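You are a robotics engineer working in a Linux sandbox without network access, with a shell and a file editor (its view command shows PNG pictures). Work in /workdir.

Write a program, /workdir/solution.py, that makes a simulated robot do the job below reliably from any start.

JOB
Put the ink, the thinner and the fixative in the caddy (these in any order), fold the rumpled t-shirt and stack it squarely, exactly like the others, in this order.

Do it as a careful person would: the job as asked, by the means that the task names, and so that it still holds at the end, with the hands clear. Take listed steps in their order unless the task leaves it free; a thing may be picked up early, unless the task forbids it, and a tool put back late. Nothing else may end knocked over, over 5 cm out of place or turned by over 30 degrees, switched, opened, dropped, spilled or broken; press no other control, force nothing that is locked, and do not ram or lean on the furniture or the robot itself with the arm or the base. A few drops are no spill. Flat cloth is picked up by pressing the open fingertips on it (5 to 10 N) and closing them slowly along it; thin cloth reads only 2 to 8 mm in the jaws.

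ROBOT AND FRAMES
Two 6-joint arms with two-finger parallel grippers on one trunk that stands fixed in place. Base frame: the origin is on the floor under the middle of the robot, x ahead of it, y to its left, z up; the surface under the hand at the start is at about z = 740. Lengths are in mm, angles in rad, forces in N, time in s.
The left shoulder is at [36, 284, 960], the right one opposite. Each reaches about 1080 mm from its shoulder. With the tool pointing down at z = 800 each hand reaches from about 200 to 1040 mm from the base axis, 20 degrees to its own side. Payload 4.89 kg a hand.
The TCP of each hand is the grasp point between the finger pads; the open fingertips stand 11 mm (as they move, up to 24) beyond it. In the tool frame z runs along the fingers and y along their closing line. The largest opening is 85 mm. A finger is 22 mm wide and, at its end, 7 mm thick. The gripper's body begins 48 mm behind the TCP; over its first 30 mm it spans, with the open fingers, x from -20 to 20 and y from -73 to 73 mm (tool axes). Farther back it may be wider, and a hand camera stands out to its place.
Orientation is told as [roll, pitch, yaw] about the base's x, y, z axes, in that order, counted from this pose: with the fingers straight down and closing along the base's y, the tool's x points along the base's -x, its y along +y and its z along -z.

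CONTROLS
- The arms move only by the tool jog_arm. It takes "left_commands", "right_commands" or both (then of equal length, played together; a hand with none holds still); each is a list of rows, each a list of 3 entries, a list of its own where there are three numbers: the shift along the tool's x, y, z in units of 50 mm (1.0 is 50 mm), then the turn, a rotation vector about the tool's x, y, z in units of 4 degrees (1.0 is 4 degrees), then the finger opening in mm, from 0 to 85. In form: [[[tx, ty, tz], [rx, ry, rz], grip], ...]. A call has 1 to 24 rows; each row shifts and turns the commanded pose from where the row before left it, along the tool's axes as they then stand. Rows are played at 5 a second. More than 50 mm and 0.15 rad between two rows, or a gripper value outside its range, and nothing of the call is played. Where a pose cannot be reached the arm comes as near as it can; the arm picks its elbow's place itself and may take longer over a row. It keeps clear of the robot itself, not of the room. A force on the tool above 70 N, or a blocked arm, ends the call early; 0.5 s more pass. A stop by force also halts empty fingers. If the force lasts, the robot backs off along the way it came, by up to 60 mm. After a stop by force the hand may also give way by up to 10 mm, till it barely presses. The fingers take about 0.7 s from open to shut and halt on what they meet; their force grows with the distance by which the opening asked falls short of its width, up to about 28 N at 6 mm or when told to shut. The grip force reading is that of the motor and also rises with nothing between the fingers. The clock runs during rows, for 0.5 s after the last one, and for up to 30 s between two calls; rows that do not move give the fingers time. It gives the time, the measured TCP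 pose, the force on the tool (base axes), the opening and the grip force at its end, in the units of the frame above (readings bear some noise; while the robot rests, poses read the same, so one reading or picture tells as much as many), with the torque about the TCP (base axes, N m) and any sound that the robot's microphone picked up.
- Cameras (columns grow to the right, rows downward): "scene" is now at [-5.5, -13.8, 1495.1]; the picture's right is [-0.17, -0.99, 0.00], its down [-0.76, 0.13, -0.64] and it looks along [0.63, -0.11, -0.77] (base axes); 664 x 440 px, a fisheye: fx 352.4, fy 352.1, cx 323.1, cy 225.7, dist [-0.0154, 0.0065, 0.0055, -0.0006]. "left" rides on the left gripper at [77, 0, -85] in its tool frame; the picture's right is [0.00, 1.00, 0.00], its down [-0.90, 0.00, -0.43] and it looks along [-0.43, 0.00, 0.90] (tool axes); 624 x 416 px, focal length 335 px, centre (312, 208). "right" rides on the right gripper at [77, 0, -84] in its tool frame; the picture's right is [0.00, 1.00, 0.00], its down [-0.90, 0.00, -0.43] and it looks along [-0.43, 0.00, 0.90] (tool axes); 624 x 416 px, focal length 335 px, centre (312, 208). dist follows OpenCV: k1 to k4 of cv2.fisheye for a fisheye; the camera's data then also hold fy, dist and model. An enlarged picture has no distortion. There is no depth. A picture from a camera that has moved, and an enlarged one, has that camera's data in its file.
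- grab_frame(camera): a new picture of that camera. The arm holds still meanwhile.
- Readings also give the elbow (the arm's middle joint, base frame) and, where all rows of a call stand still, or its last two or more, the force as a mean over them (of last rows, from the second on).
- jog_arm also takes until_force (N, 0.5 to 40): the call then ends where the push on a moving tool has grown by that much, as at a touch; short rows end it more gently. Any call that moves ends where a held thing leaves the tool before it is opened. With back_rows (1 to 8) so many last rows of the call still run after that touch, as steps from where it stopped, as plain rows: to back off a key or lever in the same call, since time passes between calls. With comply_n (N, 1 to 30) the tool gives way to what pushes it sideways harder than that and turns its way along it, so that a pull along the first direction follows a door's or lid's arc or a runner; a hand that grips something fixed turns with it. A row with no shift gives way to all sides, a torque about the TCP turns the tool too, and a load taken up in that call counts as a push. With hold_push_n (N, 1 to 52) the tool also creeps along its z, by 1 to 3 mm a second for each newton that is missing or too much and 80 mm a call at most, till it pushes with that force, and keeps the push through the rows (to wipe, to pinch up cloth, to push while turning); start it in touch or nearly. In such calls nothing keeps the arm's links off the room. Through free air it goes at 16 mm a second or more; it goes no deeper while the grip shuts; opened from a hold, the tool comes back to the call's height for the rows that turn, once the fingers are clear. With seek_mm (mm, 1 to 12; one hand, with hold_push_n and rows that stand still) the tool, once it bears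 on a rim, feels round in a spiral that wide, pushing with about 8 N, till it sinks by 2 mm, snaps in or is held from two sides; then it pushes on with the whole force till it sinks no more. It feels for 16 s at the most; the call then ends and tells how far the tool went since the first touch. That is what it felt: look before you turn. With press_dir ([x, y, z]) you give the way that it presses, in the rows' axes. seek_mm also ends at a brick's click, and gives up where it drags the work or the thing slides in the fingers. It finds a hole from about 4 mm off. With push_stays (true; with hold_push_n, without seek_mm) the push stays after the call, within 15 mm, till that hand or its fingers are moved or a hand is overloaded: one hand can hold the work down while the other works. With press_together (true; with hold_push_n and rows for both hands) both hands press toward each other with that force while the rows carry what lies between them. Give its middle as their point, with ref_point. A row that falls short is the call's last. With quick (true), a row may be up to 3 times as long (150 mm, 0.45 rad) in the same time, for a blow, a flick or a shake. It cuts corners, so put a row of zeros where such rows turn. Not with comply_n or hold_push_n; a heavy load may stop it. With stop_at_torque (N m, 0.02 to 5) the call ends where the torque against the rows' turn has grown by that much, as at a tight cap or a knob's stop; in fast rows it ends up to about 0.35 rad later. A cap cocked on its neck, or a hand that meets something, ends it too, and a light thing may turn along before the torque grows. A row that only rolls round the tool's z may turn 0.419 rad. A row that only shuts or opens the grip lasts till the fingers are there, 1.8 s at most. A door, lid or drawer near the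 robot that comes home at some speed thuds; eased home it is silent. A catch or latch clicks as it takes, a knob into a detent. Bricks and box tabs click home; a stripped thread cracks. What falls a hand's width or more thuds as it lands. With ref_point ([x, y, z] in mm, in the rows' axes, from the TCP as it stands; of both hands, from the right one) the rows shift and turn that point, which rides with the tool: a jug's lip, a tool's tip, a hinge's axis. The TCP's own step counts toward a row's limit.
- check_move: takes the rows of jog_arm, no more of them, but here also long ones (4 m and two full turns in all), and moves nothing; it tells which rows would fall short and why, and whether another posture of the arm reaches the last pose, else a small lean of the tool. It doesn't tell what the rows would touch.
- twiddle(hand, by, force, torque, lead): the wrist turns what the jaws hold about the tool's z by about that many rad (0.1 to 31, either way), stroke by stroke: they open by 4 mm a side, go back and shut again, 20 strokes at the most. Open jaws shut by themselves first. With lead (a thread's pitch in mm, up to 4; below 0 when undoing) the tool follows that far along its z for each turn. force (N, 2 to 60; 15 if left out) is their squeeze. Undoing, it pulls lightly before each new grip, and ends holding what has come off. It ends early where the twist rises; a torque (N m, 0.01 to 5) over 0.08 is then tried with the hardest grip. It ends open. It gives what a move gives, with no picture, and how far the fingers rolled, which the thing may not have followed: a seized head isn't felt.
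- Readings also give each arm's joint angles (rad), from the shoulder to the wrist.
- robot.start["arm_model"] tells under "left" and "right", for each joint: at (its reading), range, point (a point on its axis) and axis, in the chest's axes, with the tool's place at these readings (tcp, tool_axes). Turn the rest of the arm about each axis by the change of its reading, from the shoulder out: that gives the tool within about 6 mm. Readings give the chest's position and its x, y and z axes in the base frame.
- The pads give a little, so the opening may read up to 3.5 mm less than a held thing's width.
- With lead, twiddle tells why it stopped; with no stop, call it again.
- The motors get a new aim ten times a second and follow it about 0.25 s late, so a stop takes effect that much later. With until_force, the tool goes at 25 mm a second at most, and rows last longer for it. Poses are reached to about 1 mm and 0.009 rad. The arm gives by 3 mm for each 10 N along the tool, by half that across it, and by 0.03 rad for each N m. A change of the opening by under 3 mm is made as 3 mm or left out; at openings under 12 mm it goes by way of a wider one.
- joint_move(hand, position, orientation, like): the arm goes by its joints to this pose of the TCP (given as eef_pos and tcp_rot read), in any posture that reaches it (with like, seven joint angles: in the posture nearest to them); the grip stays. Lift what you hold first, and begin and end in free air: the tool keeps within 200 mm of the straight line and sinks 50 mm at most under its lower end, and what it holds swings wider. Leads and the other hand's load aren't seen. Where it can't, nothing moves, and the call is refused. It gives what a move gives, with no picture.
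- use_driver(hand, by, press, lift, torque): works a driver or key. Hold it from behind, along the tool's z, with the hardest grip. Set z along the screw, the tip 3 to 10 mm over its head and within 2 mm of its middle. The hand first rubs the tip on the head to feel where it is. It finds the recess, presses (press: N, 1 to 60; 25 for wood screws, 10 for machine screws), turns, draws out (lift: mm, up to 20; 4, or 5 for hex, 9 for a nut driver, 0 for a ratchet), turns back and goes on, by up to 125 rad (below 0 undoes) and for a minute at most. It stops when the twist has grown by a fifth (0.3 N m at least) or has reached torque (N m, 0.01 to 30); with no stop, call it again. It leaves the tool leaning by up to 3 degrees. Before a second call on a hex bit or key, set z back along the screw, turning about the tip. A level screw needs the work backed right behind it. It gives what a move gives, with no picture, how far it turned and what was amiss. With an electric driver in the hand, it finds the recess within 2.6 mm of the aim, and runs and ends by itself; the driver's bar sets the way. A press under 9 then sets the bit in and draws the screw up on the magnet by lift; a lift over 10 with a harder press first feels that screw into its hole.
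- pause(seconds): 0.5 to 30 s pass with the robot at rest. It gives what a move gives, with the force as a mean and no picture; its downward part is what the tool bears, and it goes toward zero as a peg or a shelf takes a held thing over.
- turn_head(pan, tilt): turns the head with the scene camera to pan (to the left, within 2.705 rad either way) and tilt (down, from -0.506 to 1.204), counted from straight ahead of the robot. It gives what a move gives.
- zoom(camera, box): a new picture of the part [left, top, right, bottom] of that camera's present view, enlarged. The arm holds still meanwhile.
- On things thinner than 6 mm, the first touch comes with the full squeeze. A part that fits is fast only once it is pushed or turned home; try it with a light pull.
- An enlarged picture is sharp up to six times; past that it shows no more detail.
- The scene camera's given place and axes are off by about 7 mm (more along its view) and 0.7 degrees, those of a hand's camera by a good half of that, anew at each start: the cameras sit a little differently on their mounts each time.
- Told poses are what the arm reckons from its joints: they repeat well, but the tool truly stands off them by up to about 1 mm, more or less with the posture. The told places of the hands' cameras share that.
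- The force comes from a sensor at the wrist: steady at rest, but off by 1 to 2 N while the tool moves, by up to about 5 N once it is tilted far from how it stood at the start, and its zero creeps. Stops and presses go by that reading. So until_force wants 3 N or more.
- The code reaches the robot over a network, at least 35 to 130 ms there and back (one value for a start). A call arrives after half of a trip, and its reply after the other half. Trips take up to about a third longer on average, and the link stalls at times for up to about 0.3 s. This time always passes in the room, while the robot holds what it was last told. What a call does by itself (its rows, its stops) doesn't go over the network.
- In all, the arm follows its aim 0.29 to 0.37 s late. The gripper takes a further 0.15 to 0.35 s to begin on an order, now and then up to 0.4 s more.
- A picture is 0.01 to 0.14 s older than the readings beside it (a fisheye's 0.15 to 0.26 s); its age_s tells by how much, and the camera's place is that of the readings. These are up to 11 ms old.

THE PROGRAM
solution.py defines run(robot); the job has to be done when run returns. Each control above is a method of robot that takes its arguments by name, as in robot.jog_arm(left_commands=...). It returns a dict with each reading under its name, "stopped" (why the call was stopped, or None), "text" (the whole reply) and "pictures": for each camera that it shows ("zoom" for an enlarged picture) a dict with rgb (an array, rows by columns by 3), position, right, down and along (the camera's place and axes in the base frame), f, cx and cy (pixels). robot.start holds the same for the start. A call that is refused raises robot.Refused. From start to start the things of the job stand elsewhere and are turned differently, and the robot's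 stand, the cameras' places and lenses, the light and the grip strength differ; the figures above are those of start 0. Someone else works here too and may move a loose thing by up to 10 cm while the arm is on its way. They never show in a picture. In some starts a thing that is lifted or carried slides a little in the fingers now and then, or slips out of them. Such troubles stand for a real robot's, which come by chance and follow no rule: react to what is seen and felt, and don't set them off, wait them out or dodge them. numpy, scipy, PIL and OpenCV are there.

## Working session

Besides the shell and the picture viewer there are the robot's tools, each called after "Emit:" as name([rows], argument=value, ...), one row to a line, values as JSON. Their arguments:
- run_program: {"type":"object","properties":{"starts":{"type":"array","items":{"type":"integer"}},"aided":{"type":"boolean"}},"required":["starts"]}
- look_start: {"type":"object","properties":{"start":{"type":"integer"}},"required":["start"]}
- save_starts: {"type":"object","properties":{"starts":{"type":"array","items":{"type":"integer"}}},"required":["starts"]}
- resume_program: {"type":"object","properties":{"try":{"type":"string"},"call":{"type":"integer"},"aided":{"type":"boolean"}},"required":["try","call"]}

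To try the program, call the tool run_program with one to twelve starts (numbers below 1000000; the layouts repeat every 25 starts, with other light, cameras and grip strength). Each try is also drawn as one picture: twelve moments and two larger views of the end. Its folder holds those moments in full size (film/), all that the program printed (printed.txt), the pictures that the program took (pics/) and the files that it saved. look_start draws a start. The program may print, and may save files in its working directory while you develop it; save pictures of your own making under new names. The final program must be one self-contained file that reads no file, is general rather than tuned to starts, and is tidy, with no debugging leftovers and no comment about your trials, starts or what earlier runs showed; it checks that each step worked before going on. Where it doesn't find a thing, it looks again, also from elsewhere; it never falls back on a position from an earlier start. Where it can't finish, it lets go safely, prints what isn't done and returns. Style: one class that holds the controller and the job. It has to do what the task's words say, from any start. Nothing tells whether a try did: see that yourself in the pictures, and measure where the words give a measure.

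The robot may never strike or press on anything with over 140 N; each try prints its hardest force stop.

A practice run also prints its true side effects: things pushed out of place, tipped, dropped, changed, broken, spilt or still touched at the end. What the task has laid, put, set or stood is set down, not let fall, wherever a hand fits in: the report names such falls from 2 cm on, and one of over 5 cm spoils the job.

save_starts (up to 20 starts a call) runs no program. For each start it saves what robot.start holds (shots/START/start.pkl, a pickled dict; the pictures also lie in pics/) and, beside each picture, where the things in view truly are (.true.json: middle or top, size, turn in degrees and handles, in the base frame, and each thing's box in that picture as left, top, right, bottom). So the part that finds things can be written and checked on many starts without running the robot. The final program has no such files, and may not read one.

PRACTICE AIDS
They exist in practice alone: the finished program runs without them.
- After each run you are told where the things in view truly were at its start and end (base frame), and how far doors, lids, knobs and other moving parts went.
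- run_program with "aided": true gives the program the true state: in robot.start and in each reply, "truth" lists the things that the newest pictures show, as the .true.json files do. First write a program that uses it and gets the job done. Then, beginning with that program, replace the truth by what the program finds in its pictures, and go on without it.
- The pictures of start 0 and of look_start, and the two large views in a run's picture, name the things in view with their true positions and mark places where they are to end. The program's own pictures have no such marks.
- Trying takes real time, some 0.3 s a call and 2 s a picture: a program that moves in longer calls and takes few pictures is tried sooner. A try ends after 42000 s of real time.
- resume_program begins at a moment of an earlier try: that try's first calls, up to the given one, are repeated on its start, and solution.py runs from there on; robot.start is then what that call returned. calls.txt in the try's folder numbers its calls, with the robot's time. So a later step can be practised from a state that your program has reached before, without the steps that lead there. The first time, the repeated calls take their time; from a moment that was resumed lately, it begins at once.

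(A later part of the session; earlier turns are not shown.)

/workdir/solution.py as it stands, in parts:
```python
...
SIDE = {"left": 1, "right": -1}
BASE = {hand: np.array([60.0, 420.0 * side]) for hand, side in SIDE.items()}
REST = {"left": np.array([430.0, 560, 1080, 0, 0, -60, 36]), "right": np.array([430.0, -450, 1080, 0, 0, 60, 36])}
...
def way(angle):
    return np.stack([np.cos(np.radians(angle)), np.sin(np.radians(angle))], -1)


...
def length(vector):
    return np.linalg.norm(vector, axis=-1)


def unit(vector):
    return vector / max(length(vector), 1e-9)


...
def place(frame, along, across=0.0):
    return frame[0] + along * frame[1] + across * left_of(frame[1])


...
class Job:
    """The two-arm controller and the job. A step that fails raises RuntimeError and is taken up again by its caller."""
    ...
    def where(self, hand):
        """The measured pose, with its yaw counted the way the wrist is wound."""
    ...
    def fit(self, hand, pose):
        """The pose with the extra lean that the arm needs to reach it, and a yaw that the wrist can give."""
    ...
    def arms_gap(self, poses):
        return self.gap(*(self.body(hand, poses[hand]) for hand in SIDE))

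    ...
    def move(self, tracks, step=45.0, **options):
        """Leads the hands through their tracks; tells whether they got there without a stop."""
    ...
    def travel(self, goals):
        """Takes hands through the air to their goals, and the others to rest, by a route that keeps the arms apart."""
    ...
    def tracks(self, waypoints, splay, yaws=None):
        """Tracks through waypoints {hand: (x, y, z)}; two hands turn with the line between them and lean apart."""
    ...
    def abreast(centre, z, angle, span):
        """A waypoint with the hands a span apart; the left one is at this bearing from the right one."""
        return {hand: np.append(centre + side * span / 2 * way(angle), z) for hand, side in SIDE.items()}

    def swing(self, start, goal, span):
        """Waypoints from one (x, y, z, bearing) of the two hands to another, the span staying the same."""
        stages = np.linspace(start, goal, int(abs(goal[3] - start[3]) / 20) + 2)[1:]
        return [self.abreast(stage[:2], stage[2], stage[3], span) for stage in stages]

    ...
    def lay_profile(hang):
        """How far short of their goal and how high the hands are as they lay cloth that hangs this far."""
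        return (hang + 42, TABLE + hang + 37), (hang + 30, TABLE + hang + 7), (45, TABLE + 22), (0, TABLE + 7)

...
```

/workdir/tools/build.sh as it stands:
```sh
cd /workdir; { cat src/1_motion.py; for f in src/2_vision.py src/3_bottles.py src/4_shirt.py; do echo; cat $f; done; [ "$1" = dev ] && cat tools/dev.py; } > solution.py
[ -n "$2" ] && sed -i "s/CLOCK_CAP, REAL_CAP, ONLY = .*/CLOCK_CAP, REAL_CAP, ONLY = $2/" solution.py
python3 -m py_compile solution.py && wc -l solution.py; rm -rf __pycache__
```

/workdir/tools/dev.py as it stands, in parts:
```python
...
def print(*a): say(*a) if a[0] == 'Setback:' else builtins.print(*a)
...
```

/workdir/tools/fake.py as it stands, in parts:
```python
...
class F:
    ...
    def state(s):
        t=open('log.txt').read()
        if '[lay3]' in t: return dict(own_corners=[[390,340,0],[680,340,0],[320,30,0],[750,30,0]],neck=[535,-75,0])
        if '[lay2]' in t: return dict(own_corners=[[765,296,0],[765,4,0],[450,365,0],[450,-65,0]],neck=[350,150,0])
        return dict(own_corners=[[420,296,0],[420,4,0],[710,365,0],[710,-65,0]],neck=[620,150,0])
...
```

```bash
cd /workdir && cat tools/show.py tools/vt.py; ls runs/011_start76 runs/011_start76/film | head -80; grep -v PIC runs/011_start76/log.txt | grep -n "spread\|cloth\|plan\|room\|pull" | head -40
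```

```text
"""show.py RUNPREFIX OUT [scale] starts... : one row per start of its cloth/grip snapshots"""
import sys,glob,cv2,numpy as np
pre,out,sz,pat=sys.argv[1],sys.argv[2],int(sys.argv[3]),sys.argv[4].split(',')
rows=[]
for st in sys.argv[5:]:
    F=sorted(glob.glob(f'/workdir/runs/{pre}_start{st}/v[0-9]*.png')); F=[f for f in F if any(p in f.split('/')[-1] for p in pat)]
    F=[f for f in F if not(f.endswith('cloth.png') and f.replace('cloth.png','grip.png') in F)]
    ims=[]
    for f in F:
        im=cv2.resize(cv2.imread(f),(sz,sz),interpolation=cv2.INTER_AREA); cv2.putText(im,st+':'+f.split('/v')[-1][:3],(3,sz-4),0,.4,(0,255,255)); ims.append(im)
    W=1800//sz
    for i in range(0,len(ims),W): r=ims[i:i+W]; rows.append(np.hstack(r+[np.zeros((sz,sz,3),np.uint8)]*(W-len(r))))
im=np.vstack(rows); im=im[:,:np.nonzero(im.max((0,2)))[0].max()+1]; cv2.imwrite(f'/workdir/view/{out}.png',im)
"""offline harness: builds Job from src and feeds it stored pictures"""
import sys,glob,json,time,numpy as np,cv2
sys.path.insert(0,'/workdir/tools'); from cam import load,loadpic
np.set_printoptions(suppress=True,precision=1,linewidth=200)
exec(''.join(open(f).read() for f in sorted(glob.glob('/workdir/src/[0-9]*.py'))))
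class R:
    class Refused(Exception): pass
    def __init__(s,start): s.start=start; s.next=None
    def grab_frame(s,camera): return {'pictures':{camera:s.next or s.start['pictures'][camera]}}
def truth(i):
    T=json.load(open(f'/workdir/shots/{i}/pics/000_scene.true.json'))['things']; d={}
    for o in sorted([o for o in T if 'centre' in o],key=lambda o:o['centre'][2]): d[o['name']]=o
    return d
def px(p): return (int((p[1]-GRID[0,0,1])/CELL),int((p[0]-GRID[0,0,0])/CELL))
def poly(im,P,c,closed=True): cv2.polylines(im,[np.int32([px(p) for p in P])],closed,c,1)
def boxpts(b): return [place(b[0],a*b[1][0],c*b[1][1]) for a,c in((1,1),(1,-1),(-1,-1),(-1,1))]
def crop(im,x0,x1,y0,y1,s=1,tag=''):
    a,b=px((x0,y0)),px((x1,y1)); im=cv2.copyMakeBorder(im,200,200,200,200,0); im=np.ascontiguousarray(im[a[1]+200:b[1]+200,a[0]+200:b[0]+200][::-1,::-1])
    im=cv2.resize(im,None,fx=s,fy=s,interpolation=cv2.INTER_AREA if s<1 else cv2.INTER_LINEAR); cv2.putText(im,str(tag),(3,12),0,.45,(255,255,0)); return im
def sheet(name,ims,cols):
    h=max(i.shape[0] for i in ims); w=max(i.shape[1] for i in ims); ims=[cv2.copyMakeBorder(i,0,h-i.shape[0],0,w-i.shape[1],0) for i in ims]
    while len(ims)%cols: ims.append(np.zeros_like(ims[0]))
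    cv2.imwrite(f'/workdir/view/{name}.png',np.vstack([np.hstack(ims[i:i+cols]) for i in range(0,len(ims),cols)])[:,:,::-1])
u8=lambda v:np.ascontiguousarray(np.uint8(np.clip(v,0,255)))
import re
def runpics(run,pat):
    """(call no, file) of the pictures whose log line matches"""
    L=[l for l in open(f'/workdir/runs/{run}/log.txt') if ' PIC ' in l]; F=[f for f in sorted(glob.glob(f'/workdir/runs/{run}/pics/*.png')) if '/000_' not in f]
    return [(int(l.split()[0]),f) for l,f in zip(L,F) if re.search(pat,l)]
def getpic(j,f,op=60):
    cam=f.split('_')[-1][:-4]; j.robot.next=loadpic(f); j.opening[cam]=op; j.where=lambda h:REST[h]
    return j.picture(cam)
def setup(run):
    st=int(run.split('start')[1]); j=Job(R(load(st%25))); p=[getpic(j,runpics(run,'overview')[0][1])]; pile=j.find_pile(p,TABLE+35)
    j.boxes['pile']=pile[0],pile[1]+8,TABLE+45; j.find_table(p); j.find_wall(p); j.boxes['caddy']=j.find_caddy(p); j.table0=j.table
    L=looks(run,'pile')
    if L:
        P=[getpic(j,f) for f in L[0][1]]; j.pile=pile=j.find_pile(P,777); j.boxes['pile']=pile[0],pile[1]+8,TABLE+45; j.find_table(P)
    C=runpics(run,'measure_caddy')[-2:]; c=C and j.find_caddy([getpic(j,f) for n,f in C])
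    if c: j.boxes['caddy']=c
    return j,truth(st%25)
def looks(run,what='cloth'):
    """[(call no, files)] of the hand-camera picture groups that find_cloth (or find_pile) got"""
    F=[f for f in sorted(glob.glob(f'/workdir/runs/{run}/pics/*.png')) if '/000_' not in f]; k=0; cur=[]; out=[]; n=0
    for l in open(f'/workdir/runs/{run}/log.txt'):
        if ' PIC ' in l:
            if 'survey' in l: cur.append(F[k]); n=int(l.split()[0])
            else: cur=[]
            k+=1
        elif l.startswith('   '):
            if l.startswith('   '+what+' ') and cur: out.append((n,cur))
            cur=[]
    return out
runs/011_start76:
calls.txt
film
film.png
log.txt
pics
printed.txt
solution.py
v057_pile.png
v064_cloth.png
v064_grip.png
v081_cloth.png
v081_grip.png
v097_cloth.png
v097_grip.png
v110_cloth.png
v110_grip.png
v126_cloth.png
v132_cloth.png
v132_grip.png
v148_cloth.png
v148_grip.png
v161_cloth.png
v161_grip.png
v181_cloth.png
v181_grip.png
v190_cloth.png
v190_grip.png
v199_cloth.png
v199_grip.png
v212_cloth.png
v212_grip.png
v228_cloth.png
v228_grip.png
v245_cloth.png
v245_grip.png

runs/011_start76/film:
00_0s.png
01_22s.png
02_53s.png
03_75s.png
04_105s.png
05_133s.png
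06_180s.png
07_225s.png
08_317s.png
09_371s.png
10_453s.png
11_478s.png
9:   room 25 {'left': array([ 679.,   99.,  776.,    0.,    0., -100.,   60.])}
26:   room 25 {'right': array([459., 104., 776.,   0.,   0.,  35.,  60.])}
43:   room 25 {'right': array([390.,  92., 776.,   0.,   0.,  81.,  60.])}
63:   cloth True [843.7 -87.1] ('area', 44328, 'rect', array([284.4, 205.6]), 'print', np.float64(0.0))
66:   cloth True [790.  -95.5] ('area', 30780, 'rect', array([247.5, 169.5]), 'print', np.float64(0.0))
69:   plan {'left': array([728.3,  -6. ]), 'right': array([ 839. , -196.7])} -> {'left': array([876.5, 471.5, 747. ]), 'right': array([671.5, 116.5, 747. ])}
70:   room 35 {'left': array([728.,  -6., 740.,   0.,   0., -60.,   0.]), 'right': array([ 839., -197.,  740.,    0.,    0.,  120.,    0.])}
71:65 t=115.0 r=350 flatten/spread/grasp/travel n15  | l [731  -5 869   0   0 -60] F[0.5 0.9 0.6] w35.5 g0 | r [ 839 -196  869    0    0  120] F[0.  0.4 0.3] w36.0 g0   
72:66 t=116.5 r=372 flatten/spread/grasp/pinch n4  | l [729  -6 741   0   0 -60] F[-1.7  2.1  4.7] w36.0 g0 | r [ 839 -196  741    0    0  120] F[-0.6  1.1  6.6] w36.5 g0   
73:67 t=122.2 r=641 flatten/spread/grasp/pinch n1  | l [729  -6 742   0   0 -60] F[0.7 0.6 4. ] w4.1 g4 | r [ 839 -196  743    0    0  120] F[1.9 1.7 6.1] w4.1 g30   
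74:68 t=123.0 r=696 flatten/spread/grasp/pinch n1  | l [729  -6 752   0   0 -60] F[-0.1  0.3  0.4] w4.1 g5 | r [ 838 -196  751    0    0  120] F[ 0.4 -0.1  0.4] w4.1 g29   
75:69 t=126.3 r=849 flatten/spread/carry n13  | l [ 680  177 1231    0    0  -60] F[ 0.4  0.8 -0.2] w4.1 g4 | r [ 789  -17 1231   19    8  120] F[ 0.6  0.3 -0.7] w4.1 g30   
76:70 t=133.1 r=1080 flatten/spread/pull_taut n4  | l [ 608  299 1230    0    0  -60] F[ 1.6 -2.1  0.2] w4.1 g4 | r [ 861 -135 1230   21    8  120] F[0.  2.1 0.6] w4.1 g30  STOP stopped in row 4 (right hand): the force on the tool changed by as much as was asked; the commanded pose now lies on the row's line, as far along as the tool got 
77:   pull_taut 480.27701734164395
78:72 t=137.5 r=1345 flatten/spread/carry_on/carry n24  | l [ 578  685 1230    0    0 -120] F[ 0.1 -0.1 -0.2] w4.1 g4 | r [ 345  261 1230    3    5   61] F[ 0.6  0.6 -0.4] w4.1 g30 gap44  
79:73 t=140.0 r=1477 flatten/spread/carry_on/carry n9  | l [ 803  554  998    0    0 -120] F[0.  0.4 0.8] w3.6 g5 | r [ 585  152 1000    3    5   61] F[-0.5  0.6 -0.2] w4.1 g29   
80:74 t=141.4 r=1540 flatten/spread/let_go n1  | l [ 803  554  997    0    0 -120] F[0.5 0.9 0.6] w31.7 g0 | r [585 152 999   3   4  61] F[-0.3  0.1  0.1] w31.9 g0   
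81:75 t=142.3 r=1558 flatten/spread/let_go n1  | l [ 803  554  997    0    0 -120] F[0.8 0.9 0.6] w31.7 g0 | r [585 152 999   3   4  61] F[-0.2  0.2  0.3] w31.9 g0   
85:   cloth True [692.9 361.4] ('area', 52588, 'rect', array([471.3, 159.6]), 'print', np.float64(4276.0))
88:   plan {'left': array([651. , 426.3]), 'right': array([603.7, 182.3])} -> {'left': array([876.5, 471.5, 747. ]), 'right': array([671.5, 116.5, 747. ])}
89:   room 35 {'left': array([ 651.,  426.,  740.,    0.,    0., -101.,    0.]), 'right': array([604., 182., 740.,   0.,   0.,  79.,   0.])}
90:82 t=155.4 r=1608 flatten/spread/grasp/travel n16  | l [ 652  427  870    0    0 -101] F[0.8 0.9 0.1] w35.5 g0 | r [606 181 870   0   0  79] F[-0.2  0.3  0.2] w36.0 g0   
91:83 t=156.8 r=1635 flatten/spread/grasp/pinch n4  | l [ 651  427  741    0    0 -101] F[-1.2 -0.2  7.4] w35.5 g0 | r [604 182 741   0   0  79] F[0.1 1.  2.1] w36.0 g0   
92:84 t=159.1 r=1774 flatten/spread/grasp/pinch n1  | l [ 652  427  742    0    0 -101] F[1.8 0.2 7.1] w3.6 g22 | r [605 182 742   0   0  79] F[0.7 0.1 3.7] w3.6 g29   
93:85 t=160.8 r=1869 flatten/spread/grasp/pinch n1  | l [ 651  427  752    0    0 -101] F[ 1.   0.2 -0.2] w3.6 g21 | r [604 183 752   0   0  79] F[ 0.9  0.6 -0.1] w3.6 g30   
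94:86 t=164.1 r=2016 flatten/spread/carry n13  | l [ 516  561 1229    0    0 -101] F[ 0.3  0.6 -0.1] w3.6 g22 | r [ 469  315 1230   13   17   79] F[-0.3  0.8 -0.7] w3.6 g30   
95:87 t=168.9 r=2197 flatten/spread/pull_taut n4  | l [ 535  654 1230    0    0 -101] F[ 0.  -0.2  0. ] w3.6 g22 | r [ 451  222 1230   13   17   79] F[0.3 2.5 0.1] w3.6 g30  STOP stopped in row 3 (right hand): the force on the tool changed by as much as was asked; the commanded pose now lies on the row's line, as far along as the tool got 
96:   pull_taut 417.6966976596894
97:89 t=174.0 r=2388 flatten/spread/carry_on/carry n21  | l [ 880  474  749    0    0 -120] F[0.  0.5 0.1] w3.6 g21 | r [672 114 749   0   0  61] F[0.2 1.  0.2] w3.6 g30   
98:90 t=175.5 r=2446 flatten/spread/let_go n1  | l [ 879  474  749    0    0 -120] F[-0.3  0.5 -0.3] w32.4 g0 | r [672 114 748   0   0  60] F[0.2 0.5 0.4] w32.4 g0   
99:91 t=176.7 r=2470 flatten/spread/let_go n3  | l [ 880  475  870    0    0 -120] F[-0.3  0.   0.1] w32.4 g0 | r [671 114 870   0   0  60] F[ 0.4 -0.4 -0.3] w32.4 g0   
103:   cloth True [673.1 365.6] ('area', 111692, 'rect', array([500.6, 355.6]), 'print', np.float64(0.0))
107:   plan {'left': array([549.7, 541. ])} -> {'left': array([464.7, 393.8, 748. ])}
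108:   room 65 {'left': array([550., 541., 740.,   0.,   0., -55.,   0.])}
119:   cloth True [652.4 345.1] ('area', 89304, 'rect', array([384.2, 373.2]), 'print', np.float64(0.0))
122:   plan {'left': array([747. , 560.7]), 'right': array([668.3, 107.3])} -> {'left': array([876.5, 471.5, 747. ]), 'right': array([671.5, 116.5, 747. ])}
123:   room 26 {'left': array([ 747.,  561.,  740.,    0.,    0., -100.,    0.]), 'right': array([668., 107., 740.,   0.,   0.,  80.,   0.])}
124:111 t=208.3 r=2840 flatten/spread/grasp/travel n15  | l [ 749  559  870    0    0 -100] F[1.1 0.7 0.2] w36.7 g0 | r [670 106 870   0   0  80] F[ 0.5  0.2 -0.1] w36.5 g0   
125:112 t=210.5 r=2884 flatten/spread/grasp/pinch n4  | l [ 747  560  742    0    0 -100] F[0.3 0.8 6.1] w36.5 g0 | r [669 106 741   0   0  80] F[ 0.7 -0.2  4.1] w36.5 g0   
126:113 t=216.1 r=3145 flatten/spread/grasp/pinch n1  | l [ 747  561  743    0    0 -100] F[-2.3  0.7  8.5] w5.5 g4 | r [669 107 742   0   0  81] F[-0.4  1.4  4.7] w4.3 g7   
```

```bash
cd /workdir && sed -n 66,78p runs/011_start76/calls.txt | cut -c1-400; sed -n 76,84p runs/011_start76/log.txt | cut -c1-300; for s in 75 97 78 79; do echo == $s; grep -m1 -A7 "   pull_taut" runs/011_start$s/log.txt | cut -c1-260; done
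```

```text
66 116.5 s jog_arm
67 122.2 s jog_arm
68 123.0 s jog_arm
69 126.3 s jog_arm
70 133.1 s jog_arm
71 133.2 s grab_frame
72 137.5 s jog_arm
73 140.0 s jog_arm
74 141.4 s jog_arm
75 142.3 s jog_arm
76 145.8 s jog_arm
77 145.9 s grab_frame
78 147.6 s jog_arm
60 t=105.1 flatten/look_at_shirt/overview/picture PIC 14 scene 
   cloth True [843.7 -87.1] ('area', 44328, 'rect', array([284.4, 205.6]), 'print', np.float64(0.0))
61 t=108.8 r=330 flatten/look_at_shirt/survey/travel n12  | l [ 430  560 1080    0    0  -60] F[-0.3  0.   0.4] w43.7 g0 | r [ 839 -148 1082    2    0  114] F[0.4 0.6 0.1] w60.0 g0   
62 t=108.8 flatten/look_at_shirt/survey/picture PIC 15 right 
63 t=110.3 r=336 flatten/look_at_shirt/survey/travel n4  | l [ 430  560 1080    0    0  -60] F[ 0.5  0.6 -0.4] w43.7 g0 | r [ 778  -15 1081    2    1  114] F[0.8 0.4 0. ] w60.0 g0   
64 t=110.3 flatten/look_at_shirt/survey/picture PIC 16 right 
   cloth True [790.  -95.5] ('area', 30780, 'rect', array([247.5, 169.5]), 'print', np.float64(0.0))
   find_hem None
   sleeves_place (([774., 294.]), ([ 0.9, -0.5]))
== 75
   pull_taut 475.26007608485986
71 t=127.2 flatten/spread PIC 17 scene {'own_corners': [[759, 265, 961], [794, -23, 971], [814, -104, 1235], [750, 370, 1238]], 'neck': [786, 136, 1148], 'top_z': 1247, 'lies_open': 0.13}
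72 t=131.2 r=1272 flatten/spread/carry_on/carry n24  | l [ 574  697 1232    0    1 -120] F[-0.4 -0.7 -0.7] w2.9 g43 | r [ 353  272 1230    4    6   61] F[ 0.7  0.6 -0.5] w4.0 g8 gap44  
73 t=134.1 r=1423 flatten/spread/carry_on/carry n7  | l [ 747  599 1062    0    0 -120] F[ 0.5 -0.2 -0.4] w2.9 g43 | r [ 540  194 1062    4    6   61] F[ 0.2 -0.1 -0.4] w4.0 g8   
74 t=136.3 r=1491 flatten/spread/let_go n1  | l [ 747  599 1062    0    0 -120] F[0.2 0.1 0.3] w31.9 g0 | r [ 539  194 1062    4    6   61] F[-0.1 -0.3 -0.1] w31.9 g0   
75 t=137.2 r=1493 flatten/spread/let_go n1  | l [ 747  599 1062    0    0 -120] F[ 0.   0.2 -0.3] w31.9 g0 | r [ 539  195 1062    4    6   61] F[ 0.3 -0.2 -0.4] w31.9 g0   
76 t=141.0 r=1504 flatten/look_at_shirt/survey/travel n15  | l [ 658  605 1081    0    0  -94] F[0.3 0.5 0.4] w60.1 g0 | r [ 429 -450 1081    0    0   60] F[ 0.1 -0.4 -0.4] w31.9 g0   
77 t=141.0 flatten/look_at_shirt/survey/picture PIC 18 left {'own_corners': [[685, 505, 741], [573, 285, 743], [568, 230, 748], [770, 618, 751]], 'neck': [678, 412, 774], 'top_z': 805, 'lies_open': 0.28}
== 97
   pull_taut 480.07996313866636
71 t=141.5 flatten/spread PIC 17 scene {'own_corners': [[674, 245, 962], [747, -34, 972], [779, -116, 1235], [652, 358, 1225]], 'neck': [723, 124, 1154], 'top_z': 1248, 'lies_open': 0.15}
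72 t=145.5 r=1528 flatten/spread/carry_on/carry n24  | l [ 562  685 1231    0    0 -120] F[-0.7 -1.2 -0.7] w3.5 g10 | r [ 334  255 1232    2    4   61] F[ 0.2  1.1 -0.6] w3.1 g34 gap44  
73 t=147.8 r=1649 flatten/spread/carry_on/carry n8  | l [ 763  570 1029    0    0 -120] F[-0.2 -0.3 -0.3] w3.5 g10 | r [ 544  158 1031    2    4   61] F[-0.4  0.5 -0.1] w3.1 g34   
74 t=149.2 r=1719 flatten/spread/let_go n1  | l [ 763  570 1030    0    0 -120] F[-0.1  0.1 -0.4] w32.5 g0 | r [ 544  158 1031    2    3   61] F[-0.5  0.4 -0.3] w32.5 g0   
75 t=150.1 r=1736 flatten/spread/let_go n1  | l [ 763  570 1029    0    0 -120] F[ 0.1  0.1 -0.4] w32.5 g0 | r [ 544  158 1031    2    3   61] F[-0.6  0.6  0. ] w32.5 g0   
76 t=153.7 r=1748 flatten/look_at_shirt/survey/travel n14  | l [ 650  591 1081    0    0  -95] F[ 0.2 -0.1 -0.7] w60.5 g0 | r [ 429 -449 1079    0    1   60] F[ 0.3  0.9 -0.1] w32.5 g0   
77 t=153.7 flatten/look_at_shirt/survey/picture PIC 18 left {'own_corners': [[696, 482, 742], [577, 247, 742], [582, 207, 748], [811, 590, 743]], 'neck': [709, 397, 742], 'top_z': 792, 'lies_open': 0.31}
== 78
   pull_taut 490.43737855427366
71 t=129.3 flatten/spread PIC 17 scene {'own_corners': [[666, 72, 963], [838, -159, 967], [917, -225, 1234], [598, 162, 1230]], 'neck': [759, -30, 1155], 'top_z': 1248, 'lies_open': 0.16}
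72 t=135.0 r=1314 flatten/spread/carry_on/carry n24  | l [ 506  544 1073    0    0 -120] F[ 0.6 -1.4 -0.9] w3.6 g8 | r [ 259  118 1073    0    0   60] F[ 0.9  1.  -0.5] w2.9 g24   
73 t=138.1 r=1457 flatten/spread/carry_on/carry n12  | l [ 813  367  747    0    0 -119] F[-0.1 -0.5 -0.2] w3.6 g8 | r [567 -61 747   0   0  60] F[0.6 1.  0.2] w2.9 g23   
74 t=139.6 r=1520 flatten/spread/let_go n1  | l [ 813  367  747    0    0 -120] F[ 0.7 -0.4 -1.1] w31.7 g0 | r [567 -61 747   0   0  60] F[0.2 0.2 0.2] w32.0 g0   
75 t=140.9 r=1558 flatten/spread/let_go n3  | l [ 813  367  871    0    0 -120] F[ 0.6 -0.6 -1.3] w31.7 g0 | r [567 -60 871   0   0  60] F[ 0.2 -0.4  0.1] w32.0 g0   
76 t=143.9 r=1569 flatten/look_at_shirt/survey/travel n11  | l [ 640  438 1081    0    0 -111] F[ 0.4 -0.1 -0.9] w60.8 g0 | r [ 429 -449 1080    0    0   60] F[0.1 0.3 0. ] w32.0 g0   
77 t=143.9 flatten/look_at_shirt/survey/picture PIC 18 left {'own_corners': [[529, 410, 742], [378, 137, 748], [555, -55, 749], [801, 337, 745]], 'neck': [614, 186, 742], 'top_z': 769, 'lies_open': 0.67}
== 79
   pull_taut 478.7746735362281
71 t=131.3 flatten/spread PIC 17 scene {'own_corners': [[691, 177, 959], [836, -67, 970], [885, -139, 1235], [640, 279, 1237]], 'neck': [774, 82, 1150], 'top_z': 1246, 'lies_open': 0.14}
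72 t=137.8 r=1550 flatten/spread/carry_on/carry n24  | l [ 543  665 1072    6   11 -119] F[-1.3 -2.   0.2] w3.2 g23 | r [ 307  252 1072   -6  -10   60] F[0.4 0.4 0.4] w4.5 g23 gap38  
73 t=140.9 r=1725 flatten/spread/carry_on/carry n12  | l [ 851  489  748    6   10 -120] F[-1.8 -0.4  0.7] w3.2 g23 | r [613  72 749  -6 -10  60] F[-0.5  1.5  2.6] w4.5 g23   
74 t=143.2 r=1815 flatten/spread/let_go n1  | l [ 851  489  748    6   10 -120] F[-0.7 -0.1  0.3] w32.3 g0 | r [613  72 748  -6 -10  60] F[-0.5 -0.3  1.1] w32.3 g0   
75 t=144.5 r=1838 flatten/spread/let_go n3  | l [ 839  466  870    6   10 -120] F[-0.4 -0.6  0.1] w32.3 g0 | r [626  95 870  -6 -10  60] F[0.  0.1 0.3] w32.3 g0   
76 t=148.1 r=1848 flatten/look_at_shirt/survey/travel n14  | l [ 628  576 1081    0    0  -97] F[-0.4  0.3  0.4] w60.5 g0 | r [ 431 -450 1081    0    0   60] F[-0.3  0.4  0.8] w32.3 g0   
77 t=148.1 flatten/look_at_shirt/survey/picture PIC 18 left {'own_corners': [[550, 535, 742], [412, 256, 746], [611, 76, 755], [843, 467, 755]], 'neck': [652, 326, 742], 'top_z': 767, 'lies_open': 0.69}
```

```bash
cd /workdir && grep -rhi "short\|keeps clear\|could not\|near as" runs/00[3-8]*/printed.txt runs/00[3-8]*/log.txt 2>/dev/null | cut -c1-300 | sort | uniq -c | sort -rn | head; python3 - <<'E'
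import re,glob
# find calls that ended earlier than rows*0.2+0.5
for f in sorted(glob.glob('runs/01[01]*/log.txt')+glob.glob('runs/009*/log.txt')):
    t0=None
    for l in open(f):
        m=re.match(r'(\d+) t=([\d.]+)',l)
        if not m: continue
        t=float(m[2]); n=re.search(r' n(\d+) ',l)
        if n and t0 is not None and 'STOP' not in l and t-t0<int(n[1])*.2+.45: print(f[5:-8],round(t-t0,1),l[:200].strip())
        t0=t
E
```

```text
009_start47 3.8 132 t=190.7 r=2202 flatten/spread/carry_on/carry n24  | l [ 560  679 1218    0    0 -120] F[-0.3 -0.8 -0.5] w3.5 g26 | r [ 332  269 1217    2    3   61] F[ 0.1 -0.1 -0.1] w1.6 g26 gap38
011_start75 4.0 72 t=131.2 r=1272 flatten/spread/carry_on/carry n24  | l [ 574  697 1232    0    1 -120] F[-0.4 -0.7 -0.7] w2.9 g43 | r [ 353  272 1230    4    6   61] F[ 0.7  0.6 -0.5] w4.0 g8 gap44
011_start76 4.4 72 t=137.5 r=1345 flatten/spread/carry_on/carry n24  | l [ 578  685 1230    0    0 -120] F[ 0.1 -0.1 -0.2] w4.1 g4 | r [ 345  261 1230    3    5   61] F[ 0.6  0.6 -0.4] w4.1 g30 gap44
011_start76 3.0 118 t=228.3 r=3556 flatten/spread/carry_on/carry n23  | l [ 585  700 1231    0    0 -120] F[-0.2 -0.9  0.2] w3.1 g30 | r [ 331  251 1230    2    2   60] F[ 1.3  0.9 -0.1] w4.1 g6 gap44
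011_start76 2.2 166 t=322.7 r=4906 flatten/spread/carry n15  | l [738 465 994   0   0  12] F[0.1 1.3 0.3] w2.9 g30 | r [435 411 970   5   8  55] F[ 0.4  0.7 -0.6] w2.4 g30 gap15
011_start76 1.0 220 t=423.7 r=5885 flatten/spread/carry_on/carry n21  | l [ 636  523 1230    0    0   40] F[ 1.   0.4 -0.5] w3.6 g30 | r [ 335  265 1210    2    4   39] F[0.8 0.  0. ] w4.8 g30 gap27
011_start76 2.6 236 t=455.6 r=6422 flatten/spread/carry_on/carry n24  | l [ 576  687 1231    0    0 -120] F[ 0.6 -1.  -0.7] w3.1 g25 | r [ 341  252 1229    2    4   58] F[0.7 1.5 0.2] w4.3 g30 gap47
011_start97 4.0 72 t=145.5 r=1528 flatten/spread/carry_on/carry n24  | l [ 562  685 1231    0    0 -120] F[-0.7 -1.2 -0.7] w3.5 g10 | r [ 334  255 1232    2    4   61] F[ 0.2  1.1 -0.6] w3.1 g34 gap44
```

```bash
cd /workdir && cp solution.py /tmp/sol_keep.py && bash tools/build.sh >/dev/null && cat >> solution.py <<'E'


def run(robot):
    j = Job(robot)
    j.boxes = {}
    P = lambda x, y, z, a, b, w: np.array([x, y, z, a, b, w, 36.0])
    j.travel({"left": P(608, 299, 1230, 0, 0, -60), "right": P(861, -135, 1230, 0, 0, 120)})
    print(j.state["text"]); print(list(j.state.keys()))
    fr = np.array([774., 294.]), way(-30.0)
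    fr = np.array([774., 294.]), unit(np.array([0.866, 0.5]) * [1, -1])
    stage = [734.5, 82, 1230, 120]
    prof = j.lay_profile(325)
    wp = [j.abreast(np.array(stage[:2]), 1230, 120, 480)] + j.swing(stage, [*place(fr, -prof[0][0]), 1230, 60], 480) + [j.abreast(place(fr, -s), z, 60, 480) for s, z in prof]
    tr = j.tracks(wp, 0, {"left": -60, "right": 120})
    orig = robot.jog_arm
    class R:
        def __getattr__(s, n): return getattr(robot, n)
        def jog_arm(s, **k):
            try:
                c = robot.check_move(**k); print("CHECK", c["text"])
            except Exception as e: print("check fail", e)
            r = orig(**k); print("TEXT", r["text"], "STOPPED", r["stopped"]); return r
    j.robot = R()
    j.move(tr)
    print(j.where("left"), j.where("right"))
E
echo ok
```

```text
ok
```

Emit:
run_program(starts=[76], aided=true)

```text
start 76: the program ran to its end; ended at 12 s after 5 calls; force stops 0; side effects: none; picture: runs/012_start76/film.png
truly, at the start (base frame, mm): ink middle [388.0, 90.0, 777.0], turned -57.0 degrees; paint caddy top [572.0, -72.0, 744.0], turned -100.0 degrees; thinner middle [455.0, 101.0, 777.0], turned -138.0 degrees; fixative middle [676.0, 97.0, 777.0], turned -46.0 degrees; painted t-shirt middle [788.0, -95.0, 772.0], its own corners (two of the hem, then the upper outer ends) [[709.0, -98.0, 741.0], [782.0, -92.0, 741.0], [836.0, -195.0, 741.0], [735.0, -17.0, 741.0]], the middle of its top edge [871.0, -119.0, 745.0], 21% lying open; caddy middle [572.0, -72.0, 757.0], turned -100.0 degrees
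truly, at the end (base frame, mm): ink middle [388.0, 90.0, 777.0], turned -57.0 degrees; paint caddy top [572.0, -72.0, 744.0], turned -100.0 degrees; thinner middle [455.0, 101.0, 777.0], turned -138.0 degrees; fixative middle [676.0, 97.0, 777.0], turned -46.0 degrees; painted t-shirt middle [788.0, -95.0, 772.0], its own corners (two of the hem, then the upper outer ends) [[709.0, -98.0, 741.0], [782.0, -92.0, 741.0], [836.0, -195.0, 741.0], [735.0, -17.0, 741.0]], the middle of its top edge [871.0, -119.0, 745.0], 21% lying open; caddy middle [572.0, -72.0, 757.0], turned -100.0 degrees; folded white t-shirt middle [350.0, -117.0, 771.0], turned -88.0 degrees; folded white t-shirt middle [360.0, -112.0, 750.0], turned -90.0 degrees
a turn about the tool's z of", "right joints allow a turn about the tool's z of", 'chest position', 'chest axes', 'head pan, tilt', 'truth', 'pictures']
CHECK right hand would fall short: row 17 (row 17: the arm would meet the other arm; short by 18.0 mm and 0.035 rad; another posture of the arm reaches the last pose)
TEXT clock: 8.9
left_eef_pos: [576.0, 684.4, 1253.3]
left_tcp_rot: [-0.004, -0.005, -2.089]
left_contact_force: [0.4, 0.1, 0.8]
left_ft_torque: [0.01, 0.05, 0.0]
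left_gripper_width: 0.0
left_grasp_force: 24.4
left_joint angles: [-0.707, 0.22, 0.0, 1.037, 1.251, 1.573, -2.794]
left_elbow: [135.1, 474.8, 1374.9]
right_eef_pos: [349.8, 257.1, 1252.7]
right_tcp_rot: [-0.002, -0.089, 1.071]
right_contact_force: [0.3, 0.2, 0.4]
right_ft_torque: [-0.03, 0.01, 0.0]
right_gripper_width: 0.0
right_grasp_force: 23.5
right_joint angles: [0.981, 0.654, 0.0, 0.417, 1.161, 1.564, -0.089]
right_elbow: [198.1, -201.1, 1296.9]
right hand out of reach, approached as far as the arm can: row 17 (row 17: the arm would meet the other arm; short by 18.0 mm and 0.035 rad)
left joints allow a turn about the tool's z of: [0.175, -5.76]
right joints allow a turn about the tool's z of: [1.047, -2.967]
chest position: [0.2, 0.1, 960.0]
chest axes: [[1.0, 0.0, 0.0], [0.0, 1.0, 0.0], [0.0, 0.0, 1.0]]
head pan, tilt: [0.375, 0.939] STOPPED None
CHECK every row is in reach
TEXT clock: 11.5
left_eef_pos: [802.2, 553.1, 1021.6]
left_tcp_rot: [-0.005, -0.005, -2.089]
left_contact_force: [0.3, -0.2, 0.0]
left_ft_torque: [0.02, 0.04, -0.01]
left_gripper_width: 0.0
left_grasp_force: 24.2
left_joint angles: [-0.356, 0.641, 0.0, 1.025, 1.658, 1.573, -2.443]
left_elbow: [300.2, 502.1, 1301.0]
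right_eef_pos: [589.4, 149.2, 1022.5]
right_tcp_rot: [0.0, -0.089, 1.071]
right_contact_force: [-0.5, 0.4, 0.7]
right_ft_torque: [-0.09, -0.07, -0.03]
right_gripper_width: 0.0
right_grasp_force: 23.8
right_joint angles: [0.637, 0.646, 0.0, 1.038, 1.765, 1.534, -0.433]
right_elbow: [261.2, -262.0, 1300.0]
left joints allow a turn about the tool's z of: [0.524, -5.411]
right joints allow a turn about the tool's z of: [3.491, -2.618]
chest position: [0.1, 0.0, 960.0]
chest axes: [[1.0, -0.0002, 0.0001], [0.0002, 1.0, 0.0001], [-0.0001, -0.0001, 1.0]]
head pan, tilt: [0.375, 0.939] STOPPED None
[ 8.02036318e+02  5.53055195e+02  9.97600600e+02 -3.90765891e-01
 -1.06965658e-01 -1.19691600e+02  0.00000000e+00] [590.42232026 151.07225092 998.59498927   2.44383483   4.47557599
  61.36377986   0.        ]
```

```bash
cd /workdir
bash tools/build.sh >/dev/null && cat >> solution.py <<'E'


def run(robot):
    import pickle, time
    j = Job(robot)
    j.travel(REST)
    now = {h: j.where(h) for h in SIDE}
    rng = np.random.default_rng(int(abs(robot.start["right_eef_pos"][0] * 1000)))
    def rand(h):
        while True:
            p = np.array([rng.uniform(250, 950), SIDE[h] * rng.uniform(-450, 600), rng.choice([rng.uniform(760, 800), rng.uniform(760, 1290)]), *(rng.uniform(0, 30) * rng.choice([0, 1]) * way(rng.uniform(0, 360))), rng.uniform(-170, 170), 0])
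            if 300 < length(p[:2] - BASE[h]) < 930 and length(j.fit(h, p) - p) < 1e-6: return p
    def clear(a, b, least):
        return all(j.arms_gap({h: a[h] + s * (b[h] - a[h]) for h in SIDE}) > least for s in np.linspace(0.1, 1, 10))
    def row(a, b):
        s, t = j.row(a, b); return [(s / 50).tolist(), (np.degrees(t) / 4).tolist(), 36.0]
    out = []; t0 = time.time()
    while len(out) < 250 and time.time() - t0 < 420:
        m, o = ("left", "right") if rng.random() < .5 else ("right", "left")
        A = {h: rand(h) for h in SIDE}
        if not 70 < j.arms_gap(A) < 160: continue
        mid = {h: (now[h] + A[h]) / 2 for h in SIDE}
        if not (clear(now, mid, 70) and clear(mid, A, 65)): continue
        d = unit(rng.normal(size=3) * [1, 1, .3]) * 15
        path = [A[m] + np.append(k * d, np.zeros(4)) for k in range(1, 21)]
        gaps = [j.arms_gap({m: p, o: A[o]}) for p in path]
        n = next((k for k, g in enumerate(gaps) if g < -40), None)
        if n is None or any(length(j.fit(m, p) - p) > 1e-6 or p[2] < 745 for p in path[:n + 1]): continue
        path = path[:n + 1]
        tr = {m: [now[m], mid[m], A[m]] + path, o: [now[o], mid[o], A[o]] + [A[o]] * len(path)}
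        try: text = robot.check_move(**{h + "_commands": [row(a, b) for a, b in zip(t, t[1:])] for h, t in tr.items()})["text"]
        except robot.Refused as e: text = "REF " + str(e)
        out.append((m, tr, text))
    pickle.dump(out, open("probe.pkl", "wb")); print(len(out), out[-1][2][:300])
E
echo ok
```

```text
ok
```

Emit:
run_program(starts=[75,76,78,79,81,82], aided=true)

```text
start 75: the program ran to its end; ended at 108 s after 249 calls; force stops 0; side effects: none; picture: runs/013_start75/film.png
truly, at the start (base frame, mm): ink middle [442.0, 17.0, 777.0], turned -4.0 degrees; paint caddy top [640.0, -65.0, 744.0], turned -90.0 degrees; thinner middle [560.0, -52.0, 777.0], turned 120.0 degrees; fixative middle [455.0, 106.0, 777.0], turned 37.0 degrees; painted t-shirt middle [839.0, -41.0, 772.0], its own corners (two of the hem, then the upper outer ends) [[765.0, -13.0, 741.0], [835.0, -34.0, 741.0], [845.0, -151.0, 741.0], [820.0, 52.0, 741.0]], the middle of its top edge [907.0, -95.0, 745.0], 21% lying open; folded white t-shirt middle [384.0, -141.0, 771.0], turned -88.0 degrees; caddy middle [640.0, -65.0, 757.0], turned -90.0 degrees; folded white t-shirt middle [394.0, -137.0, 750.0], turned -91.0 degrees
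truly, at the end (base frame, mm): ink middle [442.0, 17.0, 777.0], turned -4.0 degrees; paint caddy top [640.0, -65.0, 744.0], turned -90.0 degrees; thinner middle [560.0, -52.0, 777.0], turned 120.0 degrees; fixative middle [455.0, 106.0, 777.0], turned 37.0 degrees; painted t-shirt middle [839.0, -41.0, 772.0], its own corners (two of the hem, then the upper outer ends) [[765.0, -13.0, 741.0], [835.0, -34.0, 741.0], [845.0, -151.0, 741.0], [820.0, 52.0, 741.0]], the middle of its top edge [907.0, -95.0, 745.0], 21% lying open
248 right hand would fall short: row 15, 16, 17 (row 15: the arm would meet the other arm; short by 10.0 mm and 0.0 rad; another posture of the arm reaches the last pose)

start 76: the program ran to its end; ended at 112 s after 249 calls; force stops 0; side effects: none; picture: runs/013_start76/film.png
truly, at the start (base frame, mm): ink middle [388.0, 90.0, 777.0], turned -57.0 degrees; paint caddy top [572.0, -72.0, 744.0], turned -100.0 degrees; thinner middle [455.0, 101.0, 777.0], turned -138.0 degrees; fixative middle [676.0, 97.0, 777.0], turned -46.0 degrees; painted t-shirt middle [788.0, -95.0, 772.0], its own corners (two of the hem, then the upper outer ends) [[709.0, -98.0, 741.0], [782.0, -92.0, 741.0], [836.0, -195.0, 741.0], [735.0, -17.0, 741.0]], the middle of its top edge [871.0, -119.0, 745.0], 21% lying open; caddy middle [572.0, -72.0, 757.0], turned -100.0 degrees
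truly, at the end (base frame, mm): ink middle [388.0, 90.0, 777.0], turned -57.0 degrees; paint caddy top [572.0, -72.0, 744.0], turned -100.0 degrees; thinner middle [455.0, 101.0, 777.0], turned -138.0 degrees; fixative middle [676.0, 97.0, 777.0], turned -46.0 degrees; painted t-shirt middle [788.0, -95.0, 772.0], its own corners (two of the hem, then the upper outer ends) [[709.0, -98.0, 741.0], [782.0, -92.0, 741.0], [836.0, -195.0, 741.0], [735.0, -17.0, 741.0]], the middle of its top edge [871.0, -119.0, 745.0], 21% lying open
248 left hand would fall short: row 11, 12, 13, 14 (row 11: the arm would meet the other arm; short by 4.0 mm and 0.0 rad; no clear posture reaches the last pose from here; it does with the tool turned by [-0.314, 0.419, 0.0] rad about the base axes)

start 78: the program ran to its end; ended at 103 s after 251 calls; force stops 0; side effects: none; picture: runs/013_start78/film.png
truly, at the start (base frame, mm): ink middle [571.0, 30.0, 777.0], turned -72.0 degrees; paint caddy top [619.0, -221.0, 744.0], turned -104.0 degrees; thinner middle [668.0, 99.0, 777.0], turned 52.0 degrees; fixative middle [712.0, -48.0, 777.0], turned -167.0 degrees; painted t-shirt middle [895.0, -152.0, 772.0], its own corners (two of the hem, then the upper outer ends) [[822.0, -184.0, 741.0], [887.0, -151.0, 741.0], [976.0, -227.0, 741.0], [816.0, -100.0, 741.0]], the middle of its top edge [981.0, -143.0, 745.0], 20% lying open; caddy middle [619.0, -221.0, 757.0], turned -104.0 degrees; folded white t-shirt middle [389.0, -192.0, 771.0], turned -91.0 degrees; folded white t-shirt middle [399.0, -190.0, 750.0], turned -94.0 degrees
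truly, at the end (base frame, mm): ink middle [571.0, 30.0, 777.0], turned -72.0 degrees; paint caddy top [619.0, -221.0, 744.0], turned -104.0 degrees; thinner middle [668.0, 99.0, 777.0], turned 52.0 degrees; fixative middle [712.0, -48.0, 777.0], turned -167.0 degrees; painted t-shirt middle [895.0, -152.0, 772.0], its own corners (two of the hem, then the upper outer ends) [[822.0, -184.0, 741.0], [887.0, -151.0, 741.0], [976.0, -227.0, 741.0], [816.0, -100.0, 741.0]], the middle of its top edge [981.0, -143.0, 745.0], 20% lying open; folded white t-shirt middle [389.0, -192.0, 771.0], turned -91.0 degrees; folded white t-shirt middle [399.0, -190.0, 750.0], turned -94.0 degrees
250 left hand would fall short: row 15, 16 (row 15: the arm would meet the other arm; short by 7.0 mm and 0.0 rad; another posture of the arm reaches the last pose)

start 79: the program ran to its end; ended at 115 s after 239 calls; force stops 0; side effects: none; picture: runs/013_start79/film.png
truly, at the start (base frame, mm): ink middle [530.0, 29.0, 777.0], turned -180.0 degrees; paint caddy top [572.0, -100.0, 744.0], turned -114.0 degrees; thinner middle [681.0, 31.0, 777.0], turned -38.0 degrees; fixative middle [508.0, 90.0, 777.0], turned -139.0 degrees; painted t-shirt middle [857.0, -84.0, 772.0], its own corners (two of the hem, then the upper outer ends) [[778.0, -88.0, 741.0], [850.0, -81.0, 741.0], [906.0, -184.0, 741.0], [803.0, -7.0, 741.0]], the middle of its top edge [941.0, -108.0, 745.0], 21% lying open; caddy middle [572.0, -100.0, 757.0], turned -114.0 degrees; folded white t-shirt middle [350.0, -141.0, 771.0], turned -90.0 degrees
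truly, at the end (base frame, mm): ink middle [530.0, 29.0, 777.0], turned -180.0 degrees; paint caddy top [572.0, -100.0, 744.0], turned -114.0 degrees; thinner middle [681.0, 31.0, 777.0], turned -38.0 degrees; fixative middle [508.0, 90.0, 777.0], turned -139.0 degrees; painted t-shirt middle [857.0, -84.0, 772.0], its own corners (two of the hem, then the upper outer ends) [[778.0, -88.0, 741.0], [850.0, -81.0, 741.0], [906.0, -184.0, 741.0], [803.0, -7.0, 741.0]], the middle of its top edge [941.0, -108.0, 745.0], 21% lying open
238 right hand would fall short: row 17, 18, 19 (row 17: the arm would meet the other arm; short by 13.0 mm and 0.0 rad; another posture of the arm reaches the last pose)

start 81: the program ran to its end; ended at 112 s after 224 calls; force stops 0; side effects: none; picture: runs/013_start81/film.png
truly, at the start (base frame, mm): ink middle [744.0, 202.0, 777.0], turned 30.0 degrees; paint caddy top [610.0, -57.0, 744.0], turned -110.0 degrees; thinner middle [440.0, 124.0, 777.0], turned -155.0 degrees; fixative middle [592.0, 133.0, 777.0], turned -118.0 degrees; painted t-shirt middle [788.0, -60.0, 772.0], its own corners (two of the hem, then the upper outer ends) [[710.0, -76.0, 741.0], [780.0, -58.0, 741.0], [851.0, -151.0, 741.0], [722.0, 8.0, 741.0]], the middle of its top edge [874.0, -71.0, 745.0], 21% lying open; caddy middle [610.0, -57.0, 757.0], turned -110.0 degrees
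truly, at the end (base frame, mm): ink middle [744.0, 202.0, 777.0], turned 30.0 degrees; paint caddy top [610.0, -57.0, 744.0], turned -110.0 degrees; thinner middle [440.0, 124.0, 777.0], turned -155.0 degrees; fixative middle [592.0, 133.0, 777.0], turned -118.0 degrees; painted t-shirt middle [788.0, -60.0, 772.0], its own corners (two of the hem, then the upper outer ends) [[710.0, -76.0, 741.0], [780.0, -58.0, 741.0], [851.0, -151.0, 741.0], [722.0, 8.0, 741.0]], the middle of its top edge [874.0, -71.0, 745.0], 21% lying open
223 left hand would fall short: row 10, 11, 12 (row 10: the arm would meet the other arm; short by 4.0 mm and 0.0 rad; another posture of the arm reaches the last pose)

start 82: the program ran to its end; ended at 112 s after 236 calls; force stops 0; side effects: none; picture: runs/013_start82/film.png
truly, at the start (base frame, mm): ink middle [862.0, -173.0, 777.0], turned -167.0 degrees; paint caddy top [802.0, -431.0, 744.0], turned -66.0 degrees; thinner middle [674.0, -201.0, 777.0], turned -98.0 degrees; fixative middle [741.0, -113.0, 777.0], turned 41.0 degrees; painted t-shirt middle [973.0, -375.0, 772.0], its own corners (two of the hem, then the upper outer ends) [[894.0, -372.0, 741.0], [967.0, -370.0, 741.0], [1014.0, -477.0, 741.0], [925.0, -293.0, 741.0]], the middle of its top edge [1054.0, -404.0, 745.0], 20% lying open; folded white t-shirt middle [492.0, -386.0, 771.0], turned -87.0 degrees; folded white t-shirt middle [502.0, -380.0, 750.0], turned -90.0 degrees; caddy middle [802.0, -431.0, 757.0], turned -66.0 degrees
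truly, at the end (base frame, mm): ink middle [862.0, -173.0, 777.0], turned -167.0 degrees; paint caddy top [802.0, -431.0, 744.0], turned -66.0 degrees; thinner middle [674.0, -201.0, 777.0], turned -98.0 degrees; fixative middle [741.0, -113.0, 777.0], turned 41.0 degrees; painted t-shirt middle [973.0, -375.0, 772.0], its own corners (two of the hem, then the upper outer ends) [[894.0, -372.0, 741.0], [967.0, -370.0, 741.0], [1014.0, -477.0, 741.0], [925.0, -293.0, 741.0]], the middle of its top edge [1054.0, -404.0, 745.0], 20% lying open; folded white t-shirt middle [492.0, -386.0, 771.0], turned -87.0 degrees; folded white t-shirt middle [502.0, -380.0, 750.0], turned -90.0 degrees
235 left hand would fall short: row 10, 11, 12 (row 10: the arm would meet the other arm; short by 4.0 mm and 0.0 rad; no clear posture reaches the last pose from here; it does with the tool turned by [0.227, 0.14, 0.0] rad about the base axes)
```

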